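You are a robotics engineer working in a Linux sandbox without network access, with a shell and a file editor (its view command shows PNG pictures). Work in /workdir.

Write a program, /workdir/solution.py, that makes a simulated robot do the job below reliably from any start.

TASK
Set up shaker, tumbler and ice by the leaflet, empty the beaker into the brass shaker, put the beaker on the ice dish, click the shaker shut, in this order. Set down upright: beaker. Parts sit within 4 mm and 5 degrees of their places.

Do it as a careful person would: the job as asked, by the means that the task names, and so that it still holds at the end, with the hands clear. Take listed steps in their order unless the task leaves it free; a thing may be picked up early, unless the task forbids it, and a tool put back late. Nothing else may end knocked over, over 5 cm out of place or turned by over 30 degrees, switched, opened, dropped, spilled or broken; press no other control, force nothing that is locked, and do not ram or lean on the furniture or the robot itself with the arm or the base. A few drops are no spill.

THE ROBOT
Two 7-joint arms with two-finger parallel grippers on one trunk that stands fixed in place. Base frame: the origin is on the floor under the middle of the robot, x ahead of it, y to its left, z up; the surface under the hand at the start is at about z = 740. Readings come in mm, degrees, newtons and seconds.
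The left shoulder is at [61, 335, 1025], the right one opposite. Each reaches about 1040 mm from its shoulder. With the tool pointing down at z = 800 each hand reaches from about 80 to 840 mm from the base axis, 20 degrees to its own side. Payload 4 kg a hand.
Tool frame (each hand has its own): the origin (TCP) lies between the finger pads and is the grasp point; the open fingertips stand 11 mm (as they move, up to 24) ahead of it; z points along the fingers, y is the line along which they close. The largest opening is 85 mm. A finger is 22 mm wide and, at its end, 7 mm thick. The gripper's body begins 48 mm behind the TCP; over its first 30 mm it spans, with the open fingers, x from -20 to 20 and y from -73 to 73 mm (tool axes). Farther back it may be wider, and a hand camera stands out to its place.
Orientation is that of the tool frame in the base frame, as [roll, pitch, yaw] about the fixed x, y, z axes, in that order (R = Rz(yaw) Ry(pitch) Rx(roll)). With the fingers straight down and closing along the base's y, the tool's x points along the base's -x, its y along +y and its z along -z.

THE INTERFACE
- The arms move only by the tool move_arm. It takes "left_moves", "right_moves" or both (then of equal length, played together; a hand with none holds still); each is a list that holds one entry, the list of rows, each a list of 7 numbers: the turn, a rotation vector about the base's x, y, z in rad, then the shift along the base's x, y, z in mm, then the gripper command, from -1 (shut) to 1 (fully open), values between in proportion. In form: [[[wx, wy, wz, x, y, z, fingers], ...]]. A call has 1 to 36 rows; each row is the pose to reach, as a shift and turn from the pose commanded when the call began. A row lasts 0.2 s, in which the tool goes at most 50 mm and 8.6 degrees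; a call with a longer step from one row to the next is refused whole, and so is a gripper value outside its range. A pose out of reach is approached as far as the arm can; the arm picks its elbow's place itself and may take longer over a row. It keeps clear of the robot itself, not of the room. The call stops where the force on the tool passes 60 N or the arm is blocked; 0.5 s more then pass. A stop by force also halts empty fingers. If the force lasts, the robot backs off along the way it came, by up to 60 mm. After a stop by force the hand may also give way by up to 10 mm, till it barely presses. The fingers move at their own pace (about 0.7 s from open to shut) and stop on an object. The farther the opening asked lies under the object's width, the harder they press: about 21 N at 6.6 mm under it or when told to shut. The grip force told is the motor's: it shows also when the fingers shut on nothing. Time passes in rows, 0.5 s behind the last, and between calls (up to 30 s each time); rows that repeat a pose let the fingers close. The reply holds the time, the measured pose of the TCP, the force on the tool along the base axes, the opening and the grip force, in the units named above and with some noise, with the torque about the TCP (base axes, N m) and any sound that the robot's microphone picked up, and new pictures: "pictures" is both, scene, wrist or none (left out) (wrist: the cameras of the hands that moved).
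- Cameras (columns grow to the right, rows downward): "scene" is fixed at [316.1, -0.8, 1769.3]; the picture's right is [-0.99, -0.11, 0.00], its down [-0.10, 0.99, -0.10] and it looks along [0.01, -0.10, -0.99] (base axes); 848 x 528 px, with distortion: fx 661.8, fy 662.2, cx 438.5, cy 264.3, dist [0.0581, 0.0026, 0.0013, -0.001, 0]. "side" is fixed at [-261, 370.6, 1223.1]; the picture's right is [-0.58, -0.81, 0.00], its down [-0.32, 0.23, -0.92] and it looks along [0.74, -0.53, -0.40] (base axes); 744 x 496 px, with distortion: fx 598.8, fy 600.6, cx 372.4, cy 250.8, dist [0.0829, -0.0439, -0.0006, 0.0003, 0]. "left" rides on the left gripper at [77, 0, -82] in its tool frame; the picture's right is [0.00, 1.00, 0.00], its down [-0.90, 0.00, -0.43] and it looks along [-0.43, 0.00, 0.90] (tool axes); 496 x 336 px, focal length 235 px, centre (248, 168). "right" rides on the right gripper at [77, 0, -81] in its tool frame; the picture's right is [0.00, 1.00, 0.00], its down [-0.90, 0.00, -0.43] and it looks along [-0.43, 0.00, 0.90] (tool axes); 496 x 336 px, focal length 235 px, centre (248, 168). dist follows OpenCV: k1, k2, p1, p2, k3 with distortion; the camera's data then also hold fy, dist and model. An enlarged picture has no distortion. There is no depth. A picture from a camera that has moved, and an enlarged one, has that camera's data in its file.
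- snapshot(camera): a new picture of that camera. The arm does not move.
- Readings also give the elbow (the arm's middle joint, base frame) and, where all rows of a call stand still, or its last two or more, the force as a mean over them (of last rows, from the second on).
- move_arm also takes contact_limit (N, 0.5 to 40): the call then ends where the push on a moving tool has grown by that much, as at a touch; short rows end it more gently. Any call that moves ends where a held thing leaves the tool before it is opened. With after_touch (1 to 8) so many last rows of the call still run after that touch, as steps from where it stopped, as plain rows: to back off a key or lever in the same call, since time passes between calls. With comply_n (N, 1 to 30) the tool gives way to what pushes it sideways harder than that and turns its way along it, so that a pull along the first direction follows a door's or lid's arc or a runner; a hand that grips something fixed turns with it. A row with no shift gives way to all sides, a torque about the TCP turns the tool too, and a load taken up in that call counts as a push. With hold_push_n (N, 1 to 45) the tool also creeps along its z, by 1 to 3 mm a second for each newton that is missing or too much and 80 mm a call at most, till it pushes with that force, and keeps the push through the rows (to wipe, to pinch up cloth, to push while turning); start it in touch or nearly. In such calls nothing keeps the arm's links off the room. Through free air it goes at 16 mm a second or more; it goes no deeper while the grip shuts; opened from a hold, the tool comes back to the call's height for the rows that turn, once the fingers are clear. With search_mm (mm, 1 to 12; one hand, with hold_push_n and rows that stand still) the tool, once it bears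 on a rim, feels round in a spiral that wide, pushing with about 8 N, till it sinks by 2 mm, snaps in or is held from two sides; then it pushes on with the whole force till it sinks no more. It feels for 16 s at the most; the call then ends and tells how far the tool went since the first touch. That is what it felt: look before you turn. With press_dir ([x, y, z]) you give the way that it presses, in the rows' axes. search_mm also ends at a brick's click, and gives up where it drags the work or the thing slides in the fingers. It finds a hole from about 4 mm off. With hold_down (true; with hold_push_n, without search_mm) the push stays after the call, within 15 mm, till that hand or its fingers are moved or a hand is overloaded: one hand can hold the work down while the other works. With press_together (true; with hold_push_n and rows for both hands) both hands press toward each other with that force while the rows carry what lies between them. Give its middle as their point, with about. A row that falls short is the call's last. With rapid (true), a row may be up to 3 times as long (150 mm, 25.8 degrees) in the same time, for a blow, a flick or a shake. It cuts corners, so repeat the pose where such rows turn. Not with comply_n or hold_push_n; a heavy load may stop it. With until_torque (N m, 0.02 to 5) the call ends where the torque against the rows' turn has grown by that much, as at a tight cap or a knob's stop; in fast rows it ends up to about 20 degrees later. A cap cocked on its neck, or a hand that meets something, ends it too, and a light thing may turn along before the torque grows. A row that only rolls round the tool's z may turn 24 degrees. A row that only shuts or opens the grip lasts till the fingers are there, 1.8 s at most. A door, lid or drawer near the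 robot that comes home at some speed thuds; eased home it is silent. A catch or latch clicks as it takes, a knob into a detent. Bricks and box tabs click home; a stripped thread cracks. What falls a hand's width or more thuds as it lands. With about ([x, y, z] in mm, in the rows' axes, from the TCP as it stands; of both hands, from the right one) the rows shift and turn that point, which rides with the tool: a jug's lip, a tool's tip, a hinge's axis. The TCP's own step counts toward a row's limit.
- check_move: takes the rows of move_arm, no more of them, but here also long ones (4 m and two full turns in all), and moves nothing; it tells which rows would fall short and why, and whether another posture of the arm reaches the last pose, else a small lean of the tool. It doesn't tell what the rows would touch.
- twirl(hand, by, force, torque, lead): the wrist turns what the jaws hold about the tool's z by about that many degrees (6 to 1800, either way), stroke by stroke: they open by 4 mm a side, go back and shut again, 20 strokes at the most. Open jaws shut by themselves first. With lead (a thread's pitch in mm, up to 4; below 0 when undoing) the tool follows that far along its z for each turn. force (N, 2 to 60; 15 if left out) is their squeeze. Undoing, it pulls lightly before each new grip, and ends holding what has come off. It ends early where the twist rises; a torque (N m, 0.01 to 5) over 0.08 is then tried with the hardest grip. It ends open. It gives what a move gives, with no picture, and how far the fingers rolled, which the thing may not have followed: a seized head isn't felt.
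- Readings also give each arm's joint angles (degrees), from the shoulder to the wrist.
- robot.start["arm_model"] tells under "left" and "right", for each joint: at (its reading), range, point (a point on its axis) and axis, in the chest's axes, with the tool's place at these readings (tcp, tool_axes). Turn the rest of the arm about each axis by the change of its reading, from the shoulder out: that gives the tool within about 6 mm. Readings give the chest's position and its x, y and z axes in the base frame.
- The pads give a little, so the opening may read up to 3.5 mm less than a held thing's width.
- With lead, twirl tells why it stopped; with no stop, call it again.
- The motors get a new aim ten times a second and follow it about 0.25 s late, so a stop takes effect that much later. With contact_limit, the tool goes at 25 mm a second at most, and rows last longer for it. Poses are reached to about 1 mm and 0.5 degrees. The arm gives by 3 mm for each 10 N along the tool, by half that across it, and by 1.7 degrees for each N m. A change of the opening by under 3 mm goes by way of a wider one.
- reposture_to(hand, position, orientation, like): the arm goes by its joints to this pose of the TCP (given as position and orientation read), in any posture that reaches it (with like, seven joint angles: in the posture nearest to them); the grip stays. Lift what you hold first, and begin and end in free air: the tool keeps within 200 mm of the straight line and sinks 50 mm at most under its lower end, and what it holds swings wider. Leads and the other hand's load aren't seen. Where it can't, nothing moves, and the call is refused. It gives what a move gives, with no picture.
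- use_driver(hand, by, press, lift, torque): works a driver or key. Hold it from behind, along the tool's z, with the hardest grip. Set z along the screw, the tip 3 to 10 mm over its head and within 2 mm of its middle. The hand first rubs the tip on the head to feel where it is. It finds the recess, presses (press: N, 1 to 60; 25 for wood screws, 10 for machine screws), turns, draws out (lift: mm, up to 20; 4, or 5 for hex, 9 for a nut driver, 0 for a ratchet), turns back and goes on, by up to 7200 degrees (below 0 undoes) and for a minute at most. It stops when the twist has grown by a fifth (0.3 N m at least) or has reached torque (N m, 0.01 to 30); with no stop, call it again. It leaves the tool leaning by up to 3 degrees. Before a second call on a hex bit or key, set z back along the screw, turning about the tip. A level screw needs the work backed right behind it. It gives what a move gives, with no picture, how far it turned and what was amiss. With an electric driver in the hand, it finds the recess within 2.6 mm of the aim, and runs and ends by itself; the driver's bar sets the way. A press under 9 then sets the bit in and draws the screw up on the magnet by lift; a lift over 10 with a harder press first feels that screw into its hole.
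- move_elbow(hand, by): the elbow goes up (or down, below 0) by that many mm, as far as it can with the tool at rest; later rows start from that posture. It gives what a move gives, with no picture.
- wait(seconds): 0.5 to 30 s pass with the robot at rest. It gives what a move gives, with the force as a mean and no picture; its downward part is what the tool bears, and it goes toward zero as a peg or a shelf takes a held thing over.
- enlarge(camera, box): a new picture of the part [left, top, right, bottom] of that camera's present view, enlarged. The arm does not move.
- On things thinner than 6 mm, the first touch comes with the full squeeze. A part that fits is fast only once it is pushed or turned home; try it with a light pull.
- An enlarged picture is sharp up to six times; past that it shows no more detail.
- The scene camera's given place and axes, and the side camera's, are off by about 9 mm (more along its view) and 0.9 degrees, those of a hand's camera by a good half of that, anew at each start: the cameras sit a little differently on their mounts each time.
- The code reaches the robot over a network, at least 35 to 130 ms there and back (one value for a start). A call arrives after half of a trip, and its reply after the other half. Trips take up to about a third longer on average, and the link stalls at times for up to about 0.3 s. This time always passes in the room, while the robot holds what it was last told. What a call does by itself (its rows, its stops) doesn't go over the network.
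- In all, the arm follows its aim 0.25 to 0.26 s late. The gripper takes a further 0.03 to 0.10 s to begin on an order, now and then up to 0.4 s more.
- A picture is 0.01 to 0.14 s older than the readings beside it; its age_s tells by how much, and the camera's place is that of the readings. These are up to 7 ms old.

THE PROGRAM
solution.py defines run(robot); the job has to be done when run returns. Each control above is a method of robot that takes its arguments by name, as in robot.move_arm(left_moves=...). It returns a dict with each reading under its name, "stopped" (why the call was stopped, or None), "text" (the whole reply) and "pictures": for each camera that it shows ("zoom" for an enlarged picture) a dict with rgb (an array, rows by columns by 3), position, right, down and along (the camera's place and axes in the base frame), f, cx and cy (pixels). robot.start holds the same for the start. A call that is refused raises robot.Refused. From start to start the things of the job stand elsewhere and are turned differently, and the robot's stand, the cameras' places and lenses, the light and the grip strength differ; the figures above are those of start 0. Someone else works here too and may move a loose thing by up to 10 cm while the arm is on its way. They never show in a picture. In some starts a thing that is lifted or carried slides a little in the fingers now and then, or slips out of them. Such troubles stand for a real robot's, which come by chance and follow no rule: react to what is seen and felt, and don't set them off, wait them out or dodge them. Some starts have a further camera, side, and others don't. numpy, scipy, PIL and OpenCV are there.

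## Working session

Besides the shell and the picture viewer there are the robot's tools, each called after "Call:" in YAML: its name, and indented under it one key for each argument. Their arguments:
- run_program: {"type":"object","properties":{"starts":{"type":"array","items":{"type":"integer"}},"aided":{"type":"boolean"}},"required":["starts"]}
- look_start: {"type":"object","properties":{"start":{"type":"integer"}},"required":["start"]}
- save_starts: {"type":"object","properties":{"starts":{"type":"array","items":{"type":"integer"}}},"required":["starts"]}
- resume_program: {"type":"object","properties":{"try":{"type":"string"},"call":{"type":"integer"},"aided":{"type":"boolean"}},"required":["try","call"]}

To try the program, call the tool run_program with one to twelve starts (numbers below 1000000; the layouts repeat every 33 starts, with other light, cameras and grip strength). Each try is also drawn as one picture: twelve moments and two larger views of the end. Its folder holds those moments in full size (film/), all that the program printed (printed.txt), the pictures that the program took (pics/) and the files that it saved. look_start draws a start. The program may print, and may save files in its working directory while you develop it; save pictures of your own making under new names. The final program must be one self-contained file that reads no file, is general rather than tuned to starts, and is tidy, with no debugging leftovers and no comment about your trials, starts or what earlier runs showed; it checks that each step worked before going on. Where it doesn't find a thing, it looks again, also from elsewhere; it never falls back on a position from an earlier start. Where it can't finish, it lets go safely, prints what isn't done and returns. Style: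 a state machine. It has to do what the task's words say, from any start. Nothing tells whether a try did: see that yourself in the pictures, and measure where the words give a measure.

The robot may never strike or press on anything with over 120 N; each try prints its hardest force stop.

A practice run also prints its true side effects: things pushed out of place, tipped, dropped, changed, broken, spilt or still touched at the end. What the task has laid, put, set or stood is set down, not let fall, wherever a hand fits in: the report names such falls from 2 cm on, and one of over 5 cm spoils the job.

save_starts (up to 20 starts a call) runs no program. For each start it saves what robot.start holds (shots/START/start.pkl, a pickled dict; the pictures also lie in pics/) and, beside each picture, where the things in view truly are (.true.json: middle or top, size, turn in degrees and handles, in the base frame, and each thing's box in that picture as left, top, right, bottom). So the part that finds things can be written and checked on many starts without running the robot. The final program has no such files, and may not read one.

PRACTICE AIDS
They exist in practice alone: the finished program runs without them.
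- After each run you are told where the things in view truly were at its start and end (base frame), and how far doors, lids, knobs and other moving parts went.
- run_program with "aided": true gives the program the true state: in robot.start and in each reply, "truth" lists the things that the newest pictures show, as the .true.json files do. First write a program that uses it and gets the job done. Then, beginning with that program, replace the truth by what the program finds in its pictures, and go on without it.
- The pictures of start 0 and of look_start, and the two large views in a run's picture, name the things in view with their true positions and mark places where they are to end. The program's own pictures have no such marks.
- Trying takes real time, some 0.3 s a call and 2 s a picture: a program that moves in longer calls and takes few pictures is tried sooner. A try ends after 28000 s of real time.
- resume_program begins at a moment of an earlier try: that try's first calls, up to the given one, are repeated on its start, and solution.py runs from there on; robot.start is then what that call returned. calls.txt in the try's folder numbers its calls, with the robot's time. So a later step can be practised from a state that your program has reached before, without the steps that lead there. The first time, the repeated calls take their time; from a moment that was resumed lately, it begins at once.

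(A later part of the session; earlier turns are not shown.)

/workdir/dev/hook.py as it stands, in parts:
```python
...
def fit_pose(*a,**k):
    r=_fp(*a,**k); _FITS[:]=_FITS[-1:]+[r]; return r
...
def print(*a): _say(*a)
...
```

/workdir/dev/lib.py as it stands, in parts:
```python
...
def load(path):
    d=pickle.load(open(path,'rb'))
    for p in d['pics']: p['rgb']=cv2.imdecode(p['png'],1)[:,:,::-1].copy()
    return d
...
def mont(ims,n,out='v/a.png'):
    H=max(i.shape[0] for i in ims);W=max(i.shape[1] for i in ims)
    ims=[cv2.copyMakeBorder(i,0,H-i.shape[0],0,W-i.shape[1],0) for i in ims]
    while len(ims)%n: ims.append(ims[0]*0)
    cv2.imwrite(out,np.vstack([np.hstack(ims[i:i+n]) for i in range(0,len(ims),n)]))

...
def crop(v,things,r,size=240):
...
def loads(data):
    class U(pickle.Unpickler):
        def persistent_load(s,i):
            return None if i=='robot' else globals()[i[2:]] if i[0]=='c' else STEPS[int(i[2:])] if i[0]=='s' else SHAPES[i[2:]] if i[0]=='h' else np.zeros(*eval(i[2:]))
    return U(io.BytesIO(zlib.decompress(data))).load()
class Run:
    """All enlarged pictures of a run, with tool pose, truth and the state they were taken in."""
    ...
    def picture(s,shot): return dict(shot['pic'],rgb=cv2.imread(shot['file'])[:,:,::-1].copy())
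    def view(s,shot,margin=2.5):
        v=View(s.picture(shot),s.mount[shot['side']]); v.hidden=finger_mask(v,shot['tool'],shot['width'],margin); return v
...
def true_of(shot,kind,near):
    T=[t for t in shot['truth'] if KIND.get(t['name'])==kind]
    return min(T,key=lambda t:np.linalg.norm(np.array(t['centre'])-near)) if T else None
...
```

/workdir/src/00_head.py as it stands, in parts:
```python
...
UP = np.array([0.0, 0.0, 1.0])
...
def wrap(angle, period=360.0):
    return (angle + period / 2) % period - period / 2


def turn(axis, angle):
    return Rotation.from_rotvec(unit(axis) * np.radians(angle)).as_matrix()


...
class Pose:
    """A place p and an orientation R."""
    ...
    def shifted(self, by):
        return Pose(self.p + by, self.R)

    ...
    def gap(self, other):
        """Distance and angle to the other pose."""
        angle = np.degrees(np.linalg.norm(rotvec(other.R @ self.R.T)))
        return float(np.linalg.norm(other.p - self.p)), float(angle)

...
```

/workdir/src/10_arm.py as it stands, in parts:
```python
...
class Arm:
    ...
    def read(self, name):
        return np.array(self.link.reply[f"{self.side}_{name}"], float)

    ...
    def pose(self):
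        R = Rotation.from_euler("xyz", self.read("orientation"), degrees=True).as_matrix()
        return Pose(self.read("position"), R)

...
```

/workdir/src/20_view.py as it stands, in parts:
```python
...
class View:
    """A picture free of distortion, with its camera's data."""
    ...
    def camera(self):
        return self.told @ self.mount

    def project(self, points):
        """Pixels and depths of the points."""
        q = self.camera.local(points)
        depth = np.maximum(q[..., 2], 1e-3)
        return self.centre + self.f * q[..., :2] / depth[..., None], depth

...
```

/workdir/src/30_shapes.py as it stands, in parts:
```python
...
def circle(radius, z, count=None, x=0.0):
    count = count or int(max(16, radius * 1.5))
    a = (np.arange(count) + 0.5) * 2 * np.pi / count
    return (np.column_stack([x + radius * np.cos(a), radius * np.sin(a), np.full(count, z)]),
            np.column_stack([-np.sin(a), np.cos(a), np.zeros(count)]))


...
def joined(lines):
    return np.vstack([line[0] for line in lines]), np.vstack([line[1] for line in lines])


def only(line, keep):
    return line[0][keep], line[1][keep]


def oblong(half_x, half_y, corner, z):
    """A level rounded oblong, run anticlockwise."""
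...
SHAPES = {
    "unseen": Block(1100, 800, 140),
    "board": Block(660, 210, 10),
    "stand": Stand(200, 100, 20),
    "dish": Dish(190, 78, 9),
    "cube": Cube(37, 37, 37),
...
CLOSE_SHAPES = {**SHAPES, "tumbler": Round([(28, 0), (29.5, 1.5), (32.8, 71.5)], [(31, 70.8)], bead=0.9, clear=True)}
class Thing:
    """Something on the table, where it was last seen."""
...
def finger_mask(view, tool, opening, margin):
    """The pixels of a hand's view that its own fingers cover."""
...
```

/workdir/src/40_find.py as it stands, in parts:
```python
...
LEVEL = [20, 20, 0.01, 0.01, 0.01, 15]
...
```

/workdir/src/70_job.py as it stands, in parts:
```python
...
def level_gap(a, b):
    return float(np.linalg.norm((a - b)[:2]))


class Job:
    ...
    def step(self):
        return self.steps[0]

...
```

```bash
cd /workdir; cat runs/018_start59/log.txt | cut -c1-200 | head -90
```

```text
Beaker goal follows the dish (centre of its floor). Truth 'yaw' of a tilted shaker is not its axis azimuth. Shaker inside is dark grey.
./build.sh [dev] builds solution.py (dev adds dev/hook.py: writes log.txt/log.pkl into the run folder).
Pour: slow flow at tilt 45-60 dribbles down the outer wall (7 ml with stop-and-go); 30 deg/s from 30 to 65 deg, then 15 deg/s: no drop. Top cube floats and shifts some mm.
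   check: right hand would fall short: row 7, 8, 9, 10 (row 7: joint 6, 7 at its end (1 is at the shoulder); short by 8.0 mm and 76.0 degrees; another posture o
   reposture right
   reposture right
calib right [-2.9 -1.2  6.5] [0.7 0.4 0.2] [368.5  31.5 750. ] 90.07
   reposture left
   reposture left
calib left [-1.8 -8.9  0.9] [ 0.4 -0.2  0.3] [368.  32. 750.] 90.03
[96s #85] stock stand 1.00 [368.  32. 760.] t0 | leaflet 0.33 [666.  32. 806.] t0 | dish 0.68 [333. 272. 755.] t0 | shaker 0.61 [518. 189. 799.] t0 | beaker 0.60 [459. 329. 806.] t0 | lid 0.65 [ 231. 
   reposture left
[156s #137] stock stand 1.00 [368.  32. 760.] t0 | leaflet 0.33 [666.  32. 806.] t0 | dish 0.68 [333. 272. 755.] t0 | shaker 0.61 [518. 189. 799.] t0 | beaker 0.60 [459. 329. 806.] t0 | lid 0.65 [ 231
   reposture left
[193s #150] ice [(0.54, 'err[0.3 2.2 0.5] t0/0 y-0'), (0.54, 'err[-0.1  2.5 -0.9] t14/13 y0'), (0.56, 'err[ 0.2  2.4 -2.2] t14/13 y1')]
[201s #152] choose shaker right grip [ 3.  -5.3 79.5] head 120 lean 60
  #155 hover 0.54 moved [-0.4 -0.4  0. ] err[-0.   1.5 -0.3] t0/0
  #158 hover 0.51 moved [-1.4  0.1  0. ] err[-1.   2.  -0.3] t0/0
  #165 held 0.61 w77.4 prior err[ 1.6 -3.6 -3.4] t0/2 fit err[-0.6  1.2  0.6] t1/2
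  #168 down [ 0.3 -0.5  1.5] head 120 miss 0 [ 0.4 -0.2  0. ]
[238s #176]  check 0.58 off [ 1.7 -1.   0. ] err[ 0.7  1.1 -0.5] t0/0 free 0.67 err[ 0.7 -0.3  0.9] t1/0
Done: the shaker in the large well
[246s #178] choose tumbler left grip [ 0.  0. 47.] head -58 lean 14
  #181 hover 0.75 moved [ 0.  -2.1  0. ] err[ 0.1  0.6 -0.7] t14/14
  #188 held 0.62 w64.6 prior err[-0.1 -1.5  0.1] t1/1 fit err[-1.1  1.2 -2.9] t0/1
  #191 down [ 0.3 -0.5 -1. ] head -75 miss 0 [-0.2 -0.6 -1.8]
[278s #199]  check 0.66 off [ 1.  -0.2 -0. ] err[ 0.   1.8 -0.5] t0/0 free 0.74 err[-0.7  1.2 -1.7] t1/0
Done: the tumbler in the small well
[278s #199] choose cube 3 left grip [ 0.  0. 47.] head 268 lean 14
  #202 hover 0.68 moved [-0.4 -0.7  0. ] err[-0.2  1.7 -2.2] t14/13 y0
  #209 held 0.77 w36.8 prior err[-0.1  3.1  2. ] t0/1 y-0 fit err[-0.2  0.7 -1. ] t2/1 y-0
     base 0.49 [-0.6 -0.3  0. ] err[ 0.1  0.8 -0.5] t0/0
  #214 down [ 0.5 -0.9 -0.2] head 270 miss 0 [-0.7 -0.5 -1.1]
[305s #219]  check 0.59 off [2.4 2.7 0. ] err[ 0.5  1.5 -0.2] t0/0 y1 free 0.69 err[0.7 4.4 8.2] t11/0 y0
Done: the first cube in the shaker
[305s #219] choose cube 1 left grip [ 0.  0. 47.] head 100 lean 0
  #222 hover 0.63 moved [-0.8  0.5 -0. ] err[-0.6  2.7  0.5] t0/0 y0
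  #229 held 0.71 w36.9 prior err[ 0.3  0.8 -1.7] t0/0 y-1 fit err[-0.   0.9 -2. ] t1/0 y-1
     base 0.52 [-0.1  1.9  0. ] err[ 0.   2.7 -0.5] t0/0
  #234 down [-1.2  0.4 -1.5] head 90 miss 0 [ 0.4  0.6 -0.2]
[337s #239]  check 0.49 off [ 0.2 -2.   0. ] err[ 0.3 -9.3 -0.2] t0/0 y3 free 0.59 err[ 2.4 -8.6 10.7] t9/0 y3
Done: the second cube in the shaker
[337s #239] choose cube 2 left grip [ 0.  0. 47.] head -85 lean 14
  #242 hover 0.72 moved [ 0.3 -1.2 -0. ] err[ 0.2  1.4 -0.9] t14/13 y0
  #249 held 0.77 w37.1 prior err[ 0.4  1.1 -3.9] t0/1 y-0 fit err[ 0.7  0.8 -1.1] t2/1 y0
     base 0.67 [ 0.2 -1.4  0. ] err[ 0.3  0.4 -0.5] t0/0
  #254 down [-0.2 -0.5 -0.3] head 270 miss 0 [-0.2  1.  -0.2]
[363s #259]  check 0.54 off [ 0.1 -1.1  0. ] err[0.4 1.3 0.3] t0/0 y1 free 0.57 err[ 3.7 -0.8 30.9] t13/0 y-0
Done: the third cube in the tumbler
   reposture left
[386s #267]  check 0.67 off [-0.2 -0.1 -0. ] err[0.8 0.9 0.5] t0/0 free 0.73 err[ 1.1  0.8 -0.4] t2/0
Done: the ice dish lying level
  pour 20 [[ -0. 255.  14.]]
[386s #267] choose beaker left grip [ 0.  0. 62.] head 255 lean 65
  #270 hover 0.71 moved [0.3 0.2 0. ] err[ 0.1  1.9 -0.4] t0/0
  #273 hover 0.74 moved [ 0.4 -0.1 -0. ] err[ 0.1  1.6 -0.4] t0/0
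  #278 held 0.77 w55.3 prior err[ 0.   1.1 -0.4] t0/0 fit err[0.1 1.8 0. ] t1/0
  pour 20 [[ -0. 255.  14.]]
  #282 held 0.62 w55.3 prior err[-0.2 -0.2 11. ] t0/1 fit err[-0.   1.3 -1.3] t1/1
  #287 held 0.66 w55.3 prior err[ 0.5  1.2 -0.5] t0/1 fit err[ 0.3  0.8 -0. ] t1/1
  #290 held 0.64 w55.3 prior err[-0.3  0.4 -0.7] t0/0 fit err[-0.1  0.1 -0.5] t0/0
  #293 down [0.1 0.6 0.1] head 255 miss 0 [0.4 0.6 0.1]
   reposture left
   reposture left
[473s #305]  check 0.75 off [0.  1.6 0. ] err[-0.2  1.5 -0.3] t0/0 free 0.75 err[-0.2  1.5  0.1] t0/0
Done: the beaker emptied into the shaker and stood on the dish
[480s #307] choose strainer right grip [ 0.  0. 35.] head 1 lean 13
  #310 hover 0.59 moved [-2.5  1.1  0. ] err[-0.8  2.1 -3.1] t13/14
  #317 held 0.67 w15.2 prior err[-0.4 -0.4 -3. ] t0/3 fit err[-1.  -0.1  0.2] t3/3
     base 0.50 [ 0.1 -1.4  0. ] err[ 0.2  1.3 -0.5] t0/0
  #321 down [-0.6 -0.2  0.1] head 30 miss 0 [-0.7 -1.8  0.7]
[510s #329]  check 0.76 off [ 0.5  0.  -0. ] err[ 0.7  0.3 -0.2] t0/0 free 0.78 err[ 0.7  0.3 -0.8] t1/0
Done: the strainer in the shaker
[510s #329] choose lid right grip [ 3.6  0.  63.5] head -0 lean 7
  #332 hover 0.60 moved [-0.6 -0.1  0. ] err[ 0.   1.2 -1.4] t8/8
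  #339 held 0.62 w39.3 prior err[ 0.  -0.3  1. ] t0/0 fit err[0.7 0.5 0.6] t1/0
     base 0.50 [-0.6  0.9  0. ] err[-0.5  2.2 -0.5] t0/0
  #343 down [-0.6 -0.8  3. ] head -15 miss 0 [1.4 0.4 0.6]
   #344  ['heard: snap'] [371.9  77.8 932. ] [ 0.1 -2.9 17.3] 39.3
[547s #353]  check 0.61 off [ 1.3 -1.4  0. ] err[ 0.8  0.7 -0.2] t0/0 free 0.61 err[0.6 0.7 1. ] t0/0
Done: the lid clicked on
[547s #353] choose cap right grip [ 0.  0. 32.] head 0 lean 0
  #356 hover 0.68 moved [ 0.1 -0.9  0. ] err[ 0.2  1.1 -0.2] t0/0
  #363 held 0.73 w45.8 prior err[ 0.2  0.1 -0.8] t0/0 fit err[-0.4  0.9 -0.6] t0/0
     base 0.60 [-0.7  0.4  0. ] err[ 0.1  1.1 -0.2] t0/0
  #367 down [-0.6  0.4  1.5] head -1 miss 0 [-0.7 -1.5  0.4]
   #368 stopped in row 10 (right hand): TOUCH's line, as far along as  ['heard: snap'] [369.9  78.5 938.9] [ 1.3 -1.7 -0.3] 45.8
[586s #377]  check 0.67 off [0.1 0.2 0. ] err[ 0.2  1.3 -0.3] t0/0 free 0.68 err[0.3 1.4 0.1] t1/0
Done: the cap clicked on
The job is done.
```

```bash
cd /workdir && cat > dev/t32.py <<'EOF'
exec(open('/workdir/dev/lib.py').read())
ims=[]
for name in sys.argv[1:]:
    r=Run(name)
    for sh in r.shots:
        if sh['state']!='check': continue
        j=loads(sh['ck'][3])
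        if not j.name.startswith('cube') or j.step.base!='shaker': continue
        v=r.view(sh); t=true_of(sh,'cube',j.target.pose.p+UP*18)
        tp=Pose(np.array(t['centre'])-18.5*UP,turn(UP,t['yaw']))
        im=crop(v,[Thing('cube',tp)],50,400)
        u,z=v.project(Thing('cube',tp).centre); h=v.f*50/z; sc=400/(2*h)
        M=np.array([[sc,0,200-sc*u[0]],[0,sc,200-sc*u[1]]]); raw=cv2.warpAffine(v.rgb[:,:,::-1],M,(400,400),flags=cv2.INTER_CUBIC)
        ims+= [raw,im]
        print(name,sh['call'],v.rgb.shape,v.f,v.camera.p-tp.p)
mont(ims[:12],4)
EOF
python3 dev/t32.py 023_start59 018_start59 018_start50
```

```text
023_start59 239 (336, 496, 3) 924.3 [  7.32  -6.59 255.54]
023_start59 250 (336, 496, 3) 928.2 [ 10.27  -1.83 255.77]
023_start59 260 (336, 496, 3) 917.4 [ 10.72  -0.7  253.74]
018_start59 219 (336, 496, 3) 924.3 [  4.23  -2.3  255.15]
018_start59 239 (336, 496, 3) 924.3 [  6.44  -8.   255.58]
018_start50 173 (336, 496, 3) 931.7 [  2.43  -5.13 257.19]
018_start50 195 (336, 496, 3) 906.8 [ -1.76   3.48 252.84]
```

View /workdir/v/a.png

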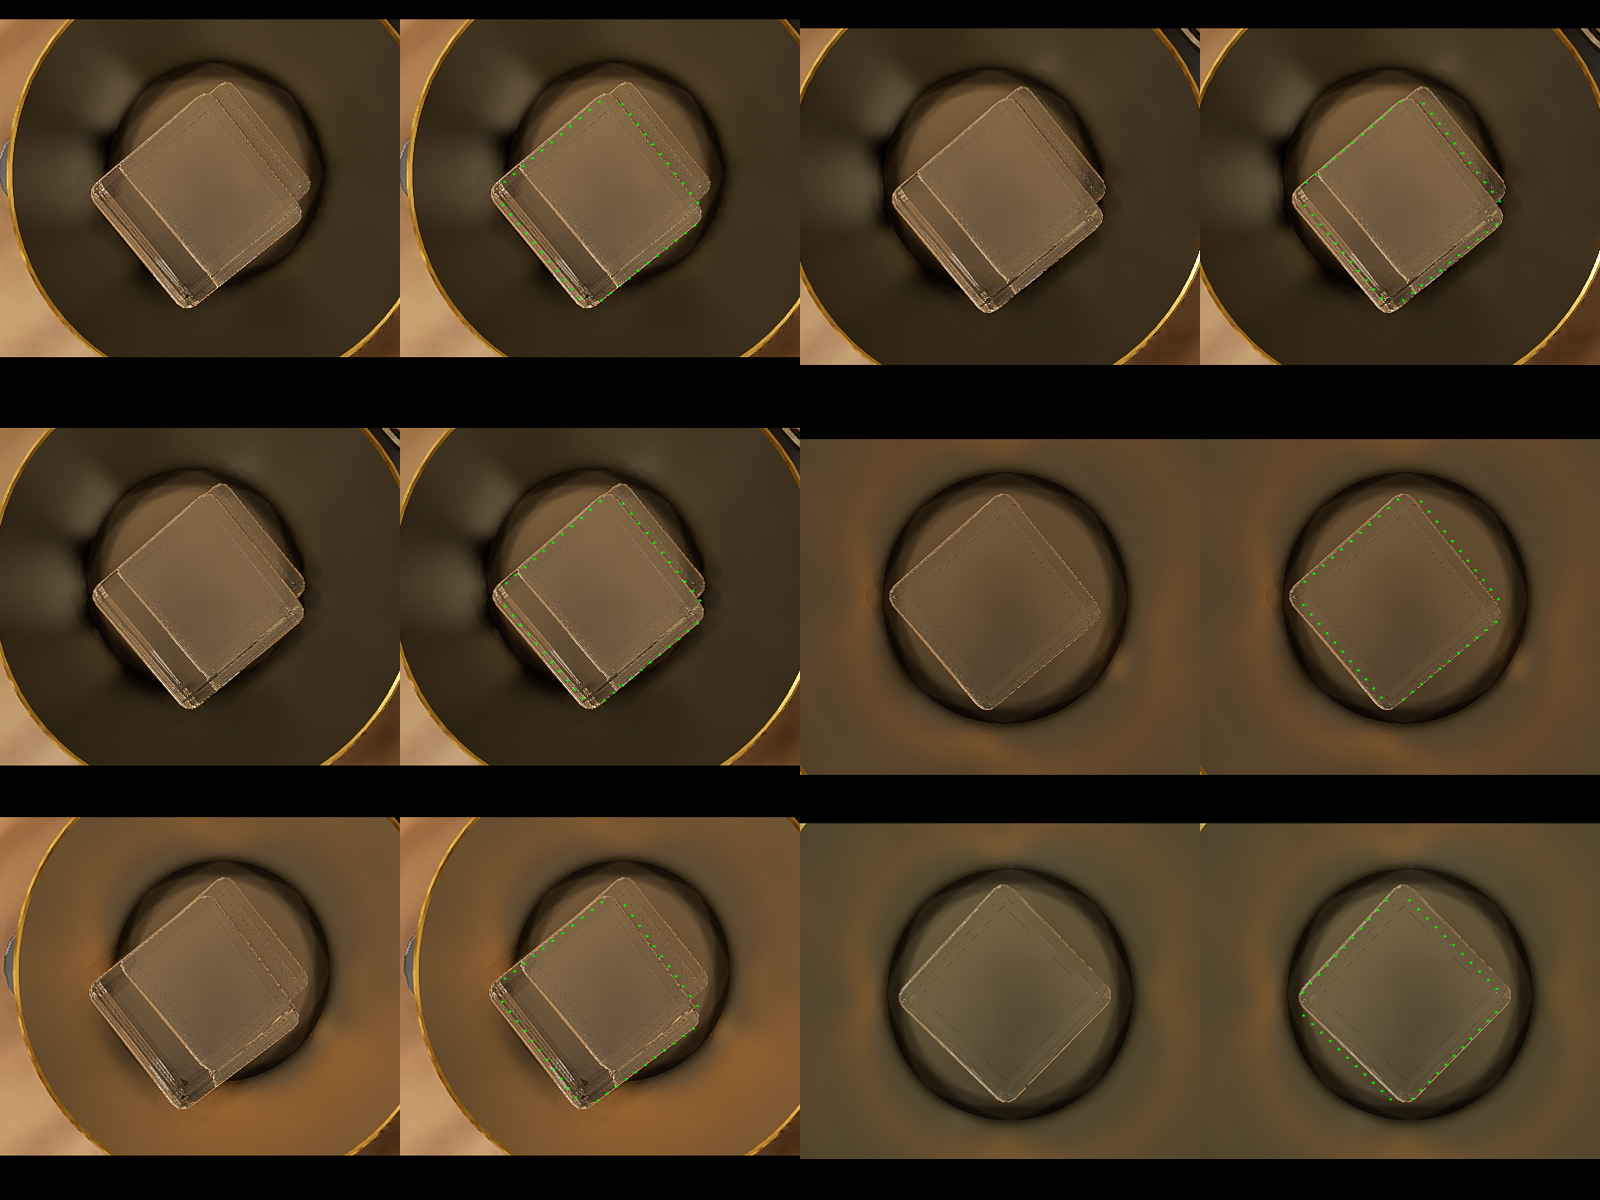

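```bash
cd /workdir && ls runs/ | tr '\n' ' '; for r in runs/016* runs/017*; do echo -n "$r $(ls $r/pics 2>/dev/null | wc -l); "; done; cat > dev/t33.py <<'EOF'
exec(open('/workdir/dev/lib.py').read())
D=[]
for name in sys.argv[1:]:
    try: r=Run(name)
    except Exception as e: print(name,e); continue
    for sh in r.shots:
        if sh['state']!='check' or not sh['file']: continue
        j=loads(sh['ck'][3])
        if not j.name.startswith('cube') : continue
        v=r.view(sh)
        T=[t for t in sh['truth'] if t['name']=='big ice cube' and level_gap(np.array(t['centre']),j.target.pose.p)<20]
        b=true_of(sh,j.step.base,j.target.pose.p)
        D.append(dict(run=name,call=sh['call'],pic=r.picture(sh),mount=(v.mount.p,v.mount.R),tool=(sh['tool'].p,sh['tool'].R),width=sh['width'],target=(j.target.pose.p,j.target.pose.R),base=j.step.base,basepose=(j.scene[j.step.base].pose.p,j.scene[j.step.base].pose.R),cubes=sorted(T,key=lambda t:t['centre'][2]),b=b,stage=j.step.stage))
        print(name,sh['call'],j.step.base,j.step.stage,[(np.array(t['centre'])-b['centre']).tolist()+[t['tilt'],t['yaw']] for t in D[-1]['cubes']], round(j.target.pose.yaw))
pickle.dump(D,open('data/incube.pkl','wb'))
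EOF
python3 dev/t33.py $(ls runs | grep -E '^(016|017|018|022|023)')
```

```text
003_start31 004_start31 005_start21 006_start30 006_start6 007_start33 007_start45 007_start56 007_start63 008_start7 010_start23 011_start33 011_start9 012_start9 013_start9 014_start9 015_start9 016_start12 016_start16 016_start17 016_start22 016_start23 016_start24 016_start26 016_start29 016_start3 016_start30 016_start5 016_start8 017_start3 018_start36 018_start41 018_start49 018_start50 018_start55 018_start59 018_start62 018_start96 019_start59 020_start59 021_start59 022_start59 023_start59 runs/016_start12 188; runs/016_start16 254; runs/016_start17 344; runs/016_start22 202; runs/016_start23 192; runs/016_start24 240; runs/016_start26 396; runs/016_start29 426; runs/016_start3 232; runs/016_start30 144; runs/016_start5 214; runs/016_start8 152; runs/017_start3 4; 016_start12 179 shaker 2 [[3.0, 2.0, -37.0, 0, 2.0]] 90
016_start12 198 shaker 3 [[2.0, 2.0, -37.0, 0, 2.0], [0.0, 5.0, 0.0, 0, 0.0]] 90
016_start12 217 tumbler 4 [[-1.0, -1.0, -10.0, 0, 0.0]] 90
016_start23 157 shaker 2 [[-2.0, 3.0, -37.0, 0, 1.0]] 90
016_start23 176 shaker 3 [[-3.0, 1.0, -37.0, 0, 1.0], [2.0, 5.0, 0.0, 90, -134.0]] 90
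016_start23 195 tumbler 4 [[1.0, 0.0, -10.0, 90, 119.0]] 90
016_start24 196 shaker 2 [[2.0, 5.0, -37.0, 0, 3.0]] 90
016_start24 215 shaker 3 [[3.0, 5.0, -37.0, 0, 2.0], [-1.0, -1.0, 0.0, 0, -1.0]] 90
016_start24 234 tumbler 4 [[-1.0, -2.0, -10.0, 0, 90.0]] 90
016_start26 226 shaker 2 [[0.0, 0.0, -37.0, 0, 0.0]] 90
016_start26 245 shaker 3 [[0.0, 0.0, -37.0, 0, 0.0], [1.0, 1.0, 0.0, 0, 0.0]] 90
016_start26 264 tumbler 4 [[0.0, 0.0, -10.0, 0, -90.0]] 90
016_start29 193 shaker 2 [[-2.0, 0.0, -37.0, 0, 2.0]] 90
016_start29 212 shaker 3 [[-3.0, -2.0, -37.0, 0, 2.0], [-3.0, 7.0, 0.0, 0, 0.0]] 90
016_start29 231 tumbler 4 [[-1.0, 1.0, -10.0, 0, -1.0]] 90
016_start3 185 shaker 2 [[5.0, 1.0, -37.0, 0, 0.0]] 90
016_start3 206 shaker 3 [[4.0, 1.0, -37.0, 0, -1.0], [0.0, -5.0, 0.0, 0, -1.0]] 90
016_start3 225 tumbler 4 [[0.0, 1.0, -10.0, 0, 89.0]] 90
016_start30 169 shaker 2 [[-3.0, -1.0, -37.0, 0, 0.0]] 90
016_start30 188 shaker 3 [[-2.0, -2.0, -37.0, 0, 1.0], [-2.0, 0.0, 0.0, 0, 0.0]] 90
016_start5 193 shaker 2 [[-1.0, 1.0, -37.0, 0, 0.0]] 90
016_start5 214 shaker 3 [[-1.0, 1.0, -37.0, 0, 0.0], [-1.0, 2.0, 0.0, 0, -1.0]] 90
016_start5 233 tumbler 4 [[0.0, -2.0, -10.0, 0, 0.0]] 90
016_start8 [Errno 2] No such file or directory: '/workdir/runs/016_start8/log.pkl'
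018_start36 216 shaker 2 [[0.0, 1.0, -37.0, 0, 0.0]] 90
018_start36 238 shaker 3 [[0.0, 2.0, -37.0, 0, -1.0], [0.0, -6.0, 0.0, 0, 1.0]] 90
018_start36 258 tumbler 4 [[0.0, -1.0, -10.0, 0, 86.0]] 90
018_start41 415 shaker 2 [[-2.0, -1.0, -37.0, 0, 0.0]] 90
018_start41 437 shaker 3 [[-3.0, -1.0, -37.0, 0, 0.0], [-4.0, 0.0, 0.0, 0, 0.0]] 90
018_start41 457 tumbler 4 [[0.0, 0.0, -10.0, 0, 90.0]] 90
018_start49 191 shaker 2 [[-2.0, 4.0, -37.0, 0, 0.0]] 90
018_start49 211 shaker 3 [[-2.0, 4.0, -37.0, 0, 0.0], [0.0, 1.0, 0.0, 0, 0.0]] 90
018_start49 231 tumbler 4 [[1.0, 1.0, -10.0, 0, 1.0]] 90
018_start50 173 shaker 2 [[2.0, 1.0, -37.0, 0, 1.0]] 90
018_start50 195 shaker 3 [[1.0, 1.0, -37.0, 0, 1.0], [1.0, 3.0, 0.0, 0, 0.0]] 90
018_start50 215 tumbler 4 [[0.0, 1.0, -10.0, 90, 0.0]] 90
018_start55 177 shaker 2 [[1.0, 1.0, -37.0, 0, 0.0]] 90
018_start55 197 shaker 3 [[1.0, 0.0, -37.0, 0, 1.0], [1.0, -1.0, 0.0, 0, 0.0]] 90
018_start55 217 tumbler 4 [[0.0, -2.0, -10.0, 0, -90.0]] 90
018_start59 219 shaker 2 [[2.0, 2.0, -37.0, 0, 0.0]] 90
018_start59 239 shaker 3 [[2.0, 1.0, -37.0, 0, 0.0], [0.0, 10.0, 0.0, 0, -3.0]] 90
018_start59 259 tumbler 4 [[0.0, -2.0, -10.0, 0, 0.0]] 90
018_start62 172 shaker 2 [[-1.0, 1.0, -37.0, 0, 0.0]] 90
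018_start62 192 shaker 3 [[-1.0, 3.0, -37.0, 0, 0.0], [1.0, -7.0, 0.0, 0, 0.0]] 90
018_start62 212 tumbler 4 [[0.0, 2.0, -10.0, 0, -1.0]] 90
018_start96 164 shaker 2 [[1.0, 0.0, -37.0, 0, 1.0]] 90
018_start96 184 shaker 3 [[2.0, -2.0, -37.0, 0, 1.0], [0.0, 5.0, 0.0, 0, 0.0]] 90
018_start96 208 tumbler 4 [[0.0, -2.0, -10.0, 0, 2.0]] 90
023_start59 239 shaker 3 [[-1.0, 0.0, -37.0, 0, 0.0], [-1.0, 8.0, 0.0, 0, -1.0]] 90
023_start59 250 shaker 3 [[-4.0, -5.0, -37.0, 0, 1.0], [-4.0, 2.0, 0.0, 0, 0.0]] 90
023_start59 260 shaker 3 [[-2.0, -5.0, -37.0, 0, 1.0], [-3.0, 3.0, 0.0, 0, 0.0]] 90
```

```bash
cd /workdir && cat > dev/t34.py <<'EOF'
exec(open('/workdir/dev/lib.py').read())
D=pickle.load(open('data/incube.pkl','rb'))
def view_of(d):
    v=View(d['pic'],Pose(*d['mount'])); v.hidden=finger_mask(v,Pose(*d['tool']),d['width'],2.5); return v
def cands(v,pose,reach=4,shape=SHAPES['cube']):
    F=[]
    for x,y in product(range(-10,11,5),repeat=2):
        if np.hypot(x,y)>12: continue
        p,s=fit_pose(shape,pose.shifted([x,y,0]),[v],reach,freedom=[20,20,.01,.01,.01,15])
        F.append((s,p))
    out=[]
    for s,p in sorted(F,key=lambda a:-a[0]):
        if all(p.gap(q)[0]>1.5 for _,q in out): out.append((s,p))
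    return out
if __name__=='__main__':
  for d in D:
    if d['stage']!=3: continue
    v=view_of(d); tp=Pose(*d['target']); t0=time.time()
    s=f"{d['run']} {d['call']}"
    for k,pose in ((1,tp),(0,tp.shifted(-37*UP))):
        C=cands(v,pose); tr=np.array(d['cubes'][k]['centre'])
        s+=' | '+' '.join(f"{sc:.2f}{np.round((p.p-tr)[:2]).astype(int)}" for sc,p in C[:3])
    print(s,round(time.time()-t0,1))
EOF
python3 dev/t34.py
```

```text
016_start12 198 | 0.64[ 0 -1] 0.51[ 2 -1] 0.50[ 0 -5] | 0.50[-7  0] 0.50[1 0] 0.45[1 2] 0.2
016_start23 176 | 0.61[-3 -2] 0.61[-3  1] 0.58[0 1] | 0.73[2 2] 0.57[5 2] 0.55[2 7] 0.2
016_start24 215 | 0.61[1 0] 0.60[2 2] 0.56[6 2] | 0.55[ 0 -1] 0.47[  0 -11] 0.47[-2 -1] 0.2
016_start26 245 | 0.66[-1 -1] 0.52[-7 -1] 0.50[ 1 -1] | 0.43[-3 -4] 0.41[-3  3] 0.39[ 4 -4] 0.2
016_start29 212 | 0.63[0 0] 0.50[ 0 -9] 0.48[5 0] | 0.50[ 3 11] 0.45[3 3] 0.43[1 3] 0.2
016_start3 206 | 0.68[3 0] 0.66[3 3] 0.62[7 3] | 0.65[ 0 -1] 0.54[ 0 -6] 0.54[ 0 -4] 0.2
016_start30 188 | 0.69[-1  1] 0.56[-1  3] 0.51[-1 -4] | 0.45[-4  1] 0.43[ 3 -2] 0.42[-4  4] 0.2
016_start5 214 | 0.67[-1 -1] 0.53[ 3 -1] 0.50[-6 -1] | 0.44[-4  3] 0.41[3 3] 0.39[-4 -4] 0.2
018_start36 238 | 0.61[0 2] 0.52[-4  2] 0.52[ 0 10] | 0.47[-3 -7] 0.43[-3 -9] 0.43[-3 -1] 0.2
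018_start41 437 | 0.58[-1 -1] 0.49[-5 -1] 0.48[3 0] | 0.41[ 1 -3] 0.41[-6 -3] 0.40[-6  3] 0.2
018_start49 211 | 0.58[-1  1] 0.58[-1  3] 0.53[-1  5] | 0.46[-1  2] 0.43[-1 -6] 0.43[-1 -1] 0.2
018_start50 195 | 0.61[-1 -1] 0.53[-1 -4] 0.47[-6 -1] | 0.46[ 2 -3] 0.44[-5 -3] 0.44[2 4] 0.2
018_start55 197 | 0.59[0 1] 0.46[4 1] 0.45[-3  0] | 0.45[3 3] 0.44[ 3 -5] 0.42[-4  2] 0.2
018_start59 239 | 0.60[1 0] 0.54[5 0] 0.52[ 1 -2] | 0.49[1 9] 0.49[-6  9] 0.48[0 2] 0.2
018_start62 192 | 0.68[-1  1] 0.55[-1 10] 0.45[-4 10] | 0.51[-2 -8] 0.42[-2 -1] 0.42[ -2 -12] 0.2
018_start96 184 | 0.64[0 0] 0.59[ 0 -7] 0.59[ 0 -3] | 0.59[-3  7] 0.52[-3  1] 0.50[0 7] 0.2
023_start59 239 | 0.63[1 0] 0.52[ 0 -9] 0.46[ 3 -9] | 0.47[-1  9] 0.47[3 2] 0.47[3 9] 0.2
023_start59 250 | 0.60[0 0] 0.59[ 0 -7] 0.48[-1 -1] | 0.53[1 8] 0.51[-6  8] 0.50[-2  8] 0.2
023_start59 260 | 0.58[ 0 -7] 0.55[1 0] 0.53[1 1] | 0.55[1 9] 0.55[-3  9] 0.54[-6  9] 0.2
```

```bash
cd /workdir && cat > dev/t35.py <<'EOF'
exec(open('/workdir/dev/t34.py').read().split("if __name__")[0])
class Top(Block):
    clear=True
    def __init__(s,half,corner,z,contrast,n):
        super().__init__(37,37,37); s.contrast=contrast
        x=half-corner; P,T=circle(corner,z,n)
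        s.line=joined([(P+np.sign(P)*[x,x,0],T),only(oblong(half,half,corner,z),slice(12,None))])
    def outline(s,eye): return s.line
S=[d for d in D if d['stage']==3 and d['cubes'][1]['tilt']==0]
V=[view_of(d) for d in S]
def test(shape):
    M=[];E=[]
    for d,v in zip(S,V):
        tp=Pose(*d['target']); C=cands(v,tp,shape=shape); tr=np.array(d['cubes'][1]['centre'])
        good=[sc for sc,p in C if level_gap(p.p,tr)<2.9]; bad=[sc for sc,p in C if level_gap(p.p,tr)>3.3]
        M.append(max(good or [0])-max(bad or [0])); E.append(level_gap(C[0][1].p,tr))
    return np.sort(M)[:6],np.round(np.mean(M),2),np.sort(E)[-4:]
print(test(SHAPES['cube']))
for half,corner,z,con,n in [(18.5,3,34,.02,12),(18.5,3,34,.04,12),(18.3,3,35,.04,12),(18,3,36,.04,12),(18.3,3,35,.04,24),(18.3,2,35,.04,24),(18.3,4,35,.04,24),(18.3,3,35,.08,24)]:
    print(half,corner,z,con,n,test(Top(half,corner,z,con,n)))
EOF
python3 dev/t35.py
```

```text
(array([-0.15, -0.04,  0.02,  0.05,  0.05,  0.05]), np.float64(0.08), array([1.76, 1.8 , 3.19, 7.5 ]))
18.5 3 34 0.02 12 (array([0.11, 0.13, 0.14, 0.15, 0.15, 0.16]), np.float64(0.2), array([1.56, 1.62, 1.67, 1.69]))
18.5 3 34 0.04 12 (array([0.15, 0.16, 0.17, 0.19, 0.19, 0.2 ]), np.float64(0.25), array([1.57, 1.62, 1.68, 1.69]))
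18.3 3 35 0.04 12 (array([0.08, 0.08, 0.11, 0.12, 0.13, 0.13]), np.float64(0.19), array([1.62, 1.65, 1.65, 1.86]))
18 3 36 0.04 12 (array([0.02, 0.09, 0.11, 0.11, 0.12, 0.14]), np.float64(0.18), array([1.62, 1.68, 1.94, 2.05]))
18.3 3 35 0.04 24 (array([0.12, 0.13, 0.14, 0.14, 0.15, 0.17]), np.float64(0.22), array([1.61, 1.65, 1.66, 1.82]))
18.3 2 35 0.04 24 (array([0.09, 0.14, 0.14, 0.15, 0.15, 0.16]), np.float64(0.22), array([1.55, 1.56, 1.65, 1.7 ]))
18.3 4 35 0.04 24 (array([0.05, 0.12, 0.12, 0.12, 0.14, 0.14]), np.float64(0.18), array([1.49, 1.63, 1.76, 1.96]))
18.3 3 35 0.08 24 (array([0.13, 0.15, 0.15, 0.17, 0.18, 0.18]), np.float64(0.25), array([1.61, 1.62, 1.66, 1.75]))
```

```bash
cd /workdir && cat > dev/t36.py <<'EOF'
exec(open('/workdir/dev/t35.py').read().split("print(test")[0])
for a in [(18.7,3,34,.04,12),(18.5,2.5,34,.05,12),(18.6,2.5,34.5,.05,20),(18.5,3,34,.06,20)]: print(a,test(Top(*a)))
shape=Top(18.5,3,34,.04,12)
for d in D:
    v=view_of(d); tp=Pose(*d['target']); C=cands(v,tp,shape=shape); tr=np.array(d['cubes'][-1]['centre'])-d['b']['centre']
    bp=Pose(*d['basepose']); rp,rs=fit_pose(CLOSE_SHAPES[d['base']],bp,[v],4,freedom=LEVEL[:5]+[.01])
    print(d['run'],d['stage'],f'{C[0][0]:.2f} {C[1][0]:.2f}','vs target',((C[0][1].p-tp.p)-tr)[:2].round(1),'vs rim',((C[0][1].p-rp.p)-tr)[:2].round(1),f'{rs:.2f}',round(wrap(C[0][1].yaw-d['cubes'][-1]['yaw'],90)))
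EOF
python3 dev/t36.py
```

```text
(18.7, 3, 34, 0.04, 12) (array([0.06, 0.08, 0.1 , 0.15, 0.16, 0.16]), np.float64(0.2), array([1.52, 1.53, 1.62, 1.75]))
(18.5, 2.5, 34, 0.05, 12) (array([0.08, 0.11, 0.13, 0.14, 0.18, 0.18]), np.float64(0.24), array([1.53, 1.62, 1.67, 1.68]))
(18.6, 2.5, 34.5, 0.05, 20) (array([0.03, 0.09, 0.11, 0.13, 0.14, 0.14]), np.float64(0.21), array([1.51, 1.54, 1.66, 1.73]))
(18.5, 3, 34, 0.06, 20) (array([0.13, 0.15, 0.19, 0.2 , 0.22, 0.23]), np.float64(0.28), array([1.56, 1.6 , 1.67, 1.68]))
016_start12 2 0.72 0.39 vs target [-1.4 -2. ] vs rim [-0.4 -0.3] 0.38 0
016_start12 3 0.75 0.56 vs target [-0.6 -2.2] vs rim [-0.3 -0.1] 0.59 0
016_start12 4 0.59 0.40 vs target [ 0.  -0.5] vs rim [ 0.1 -0.1] 0.79 0
016_start23 2 0.72 0.45 vs target [-1.3  0. ] vs rim [-0.3 -0.2] 0.44 0
016_start23 3 0.75 0.59 vs target [0.2 1.5] vs rim [0.7 0.7] 0.65 -45
016_start23 4 0.66 0.40 vs target [-0.3 -0.6] vs rim [-0.1 -0.4] 0.80 -29
016_start24 2 0.72 0.36 vs target [2.2 1.5] vs rim [0.6 0.7] 0.35 0
016_start24 3 0.74 0.59 vs target [ 0.9 -0.2] vs rim [-0.2 -0.3] 0.61 0
016_start24 4 0.62 0.41 vs target [1.6 1.7] vs rim [0.3 0.9] 0.80 0
016_start26 2 0.76 0.42 vs target [-0.1 -0.9] vs rim [ 0.8 -0.7] 0.41 0
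016_start26 3 0.77 0.42 vs target [-0.7 -1.4] vs rim [-0.1 -1. ] 0.62 0
016_start26 4 0.66 0.42 vs target [ 0.  -0.4] vs rim [-0.4 -0.1] 0.79 1
016_start29 2 0.70 0.41 vs target [-0.  1.] vs rim [0.3 0.4] 0.00 0
016_start29 3 0.70 0.51 vs target [0.5 1.4] vs rim [0.2 0.5] 0.63 0
016_start29 4 0.62 0.39 vs target [0.8 0. ] vs rim [0.7 0.4] 0.80 1
016_start3 2 0.75 0.43 vs target [-0.8 -2.7] vs rim [-0.6 -1.1] 0.41 0
016_start3 3 0.75 0.58 vs target [ 1.9 -0.7] vs rim [ 0.2 -0.2] 0.65 0
016_start3 4 0.59 0.37 vs target [0.5 1. ] vs rim [0.  0.2] 0.78 0
016_start30 2 0.73 0.44 vs target [ 0.9 -1.1] vs rim [ 0.8 -0.6] 0.54 0
016_start30 3 0.76 0.45 vs target [-0.3  0.3] vs rim [-0.   0.6] 0.68 0
016_start5 2 0.71 0.42 vs target [ 0.6 -0.1] vs rim [0.2 0. ] 0.41 0
016_start5 3 0.77 0.44 vs target [ 0.8 -1.4] vs rim [ 0.4 -0.4] 0.68 0
016_start5 4 0.60 0.35 vs target [-0.6 -0.1] vs rim [0.1 0.7] 0.75 0
018_start36 2 0.72 0.42 vs target [0.2 0.2] vs rim [0.8 0.8] 0.27 0
018_start36 3 0.76 0.61 vs target [1.5 1.1] vs rim [ 0.5 -0.2] 0.61 0
018_start36 4 0.63 0.35 vs target [0.8 1.3] vs rim [0.  0.8] 0.80 0
018_start41 2 0.74 0.44 vs target [-0.4  0.7] vs rim [0.3 0.6] 0.38 0
018_start41 3 0.78 0.47 vs target [-0.   0.3] vs rim [-0.3 -0.4] 0.64 0
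018_start41 4 0.63 0.52 vs target [1.1 0.4] vs rim [0.8 0.5] 0.77 0
018_start49 2 0.73 0.43 vs target [-0.8  0.3] vs rim [ 0.3 -0.5] 0.44 0
018_start49 3 0.78 0.52 vs target [-0.9  0.5] vs rim [-0.5 -0.1] 0.66 0
018_start49 4 0.59 0.42 vs target [-1.5  0.6] vs rim [-0.7 -0.2] 0.82 0
018_start50 2 0.74 0.45 vs target [-0.4 -1.3] vs rim [-0.3 -0.8] 0.36 0
018_start50 3 0.76 0.51 vs target [-0.6 -0.7] vs rim [-0.4 -0.3] 0.63 0
018_start50 4 0.55 0.37 vs target [-0.4 -0.5] vs rim [ 0.3 -0.1] 0.78 0
018_start55 2 0.76 0.42 vs target [ 0.5 -0.1] vs rim [ 0.5 -1.1] 0.48 0
018_start55 3 0.77 0.45 vs target [-0.7  0.4] vs rim [-0.3 -0.5] 0.63 0
018_start55 4 0.73 0.43 vs target [0.5 1. ] vs rim [0.  0.6] 0.80 0
018_start59 2 0.71 0.45 vs target [0.2 0.7] vs rim [-0.5 -0.1] 0.41 0
018_start59 3 0.67 0.56 vs target [ 0.5 -1.3] vs rim [ 0.2 -0.1] 0.66 0
018_start59 4 0.65 0.42 vs target [-0.1  0.9] vs rim [-0.1  0.4] 0.82 0
018_start62 2 0.71 0.44 vs target [-0.2  0.2] vs rim [0.9 0.2] 0.36 0
018_start62 3 0.73 0.54 vs target [-0.8  0.1] vs rim [-0.2 -0.3] 0.65 0
018_start62 4 0.58 0.34 vs target [-0.4 -0.2] vs rim [-0.5 -0.1] 0.80 0
018_start96 2 0.77 0.44 vs target [0.4 0.6] vs rim [0.4 0.1] 0.45 0
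018_start96 3 0.76 0.65 vs target [-0.7  0.6] vs rim [0.  0.5] 0.61 0
018_start96 4 0.58 0.47 vs target [-0.7  0.5] vs rim [-0.4  0.4] 0.81 0
023_start59 3 0.73 0.57 vs target [ 1.4 -1.9] vs rim [ 0.4 -0.3] 0.68 0
023_start59 3 0.75 0.64 vs target [ 0.6 -1.1] vs rim [-0.1  0.5] 0.66 0
023_start59 3 0.74 0.65 vs target [ 1.3 -1.8] vs rim [ 0.4 -0.4] 0.66 0
```

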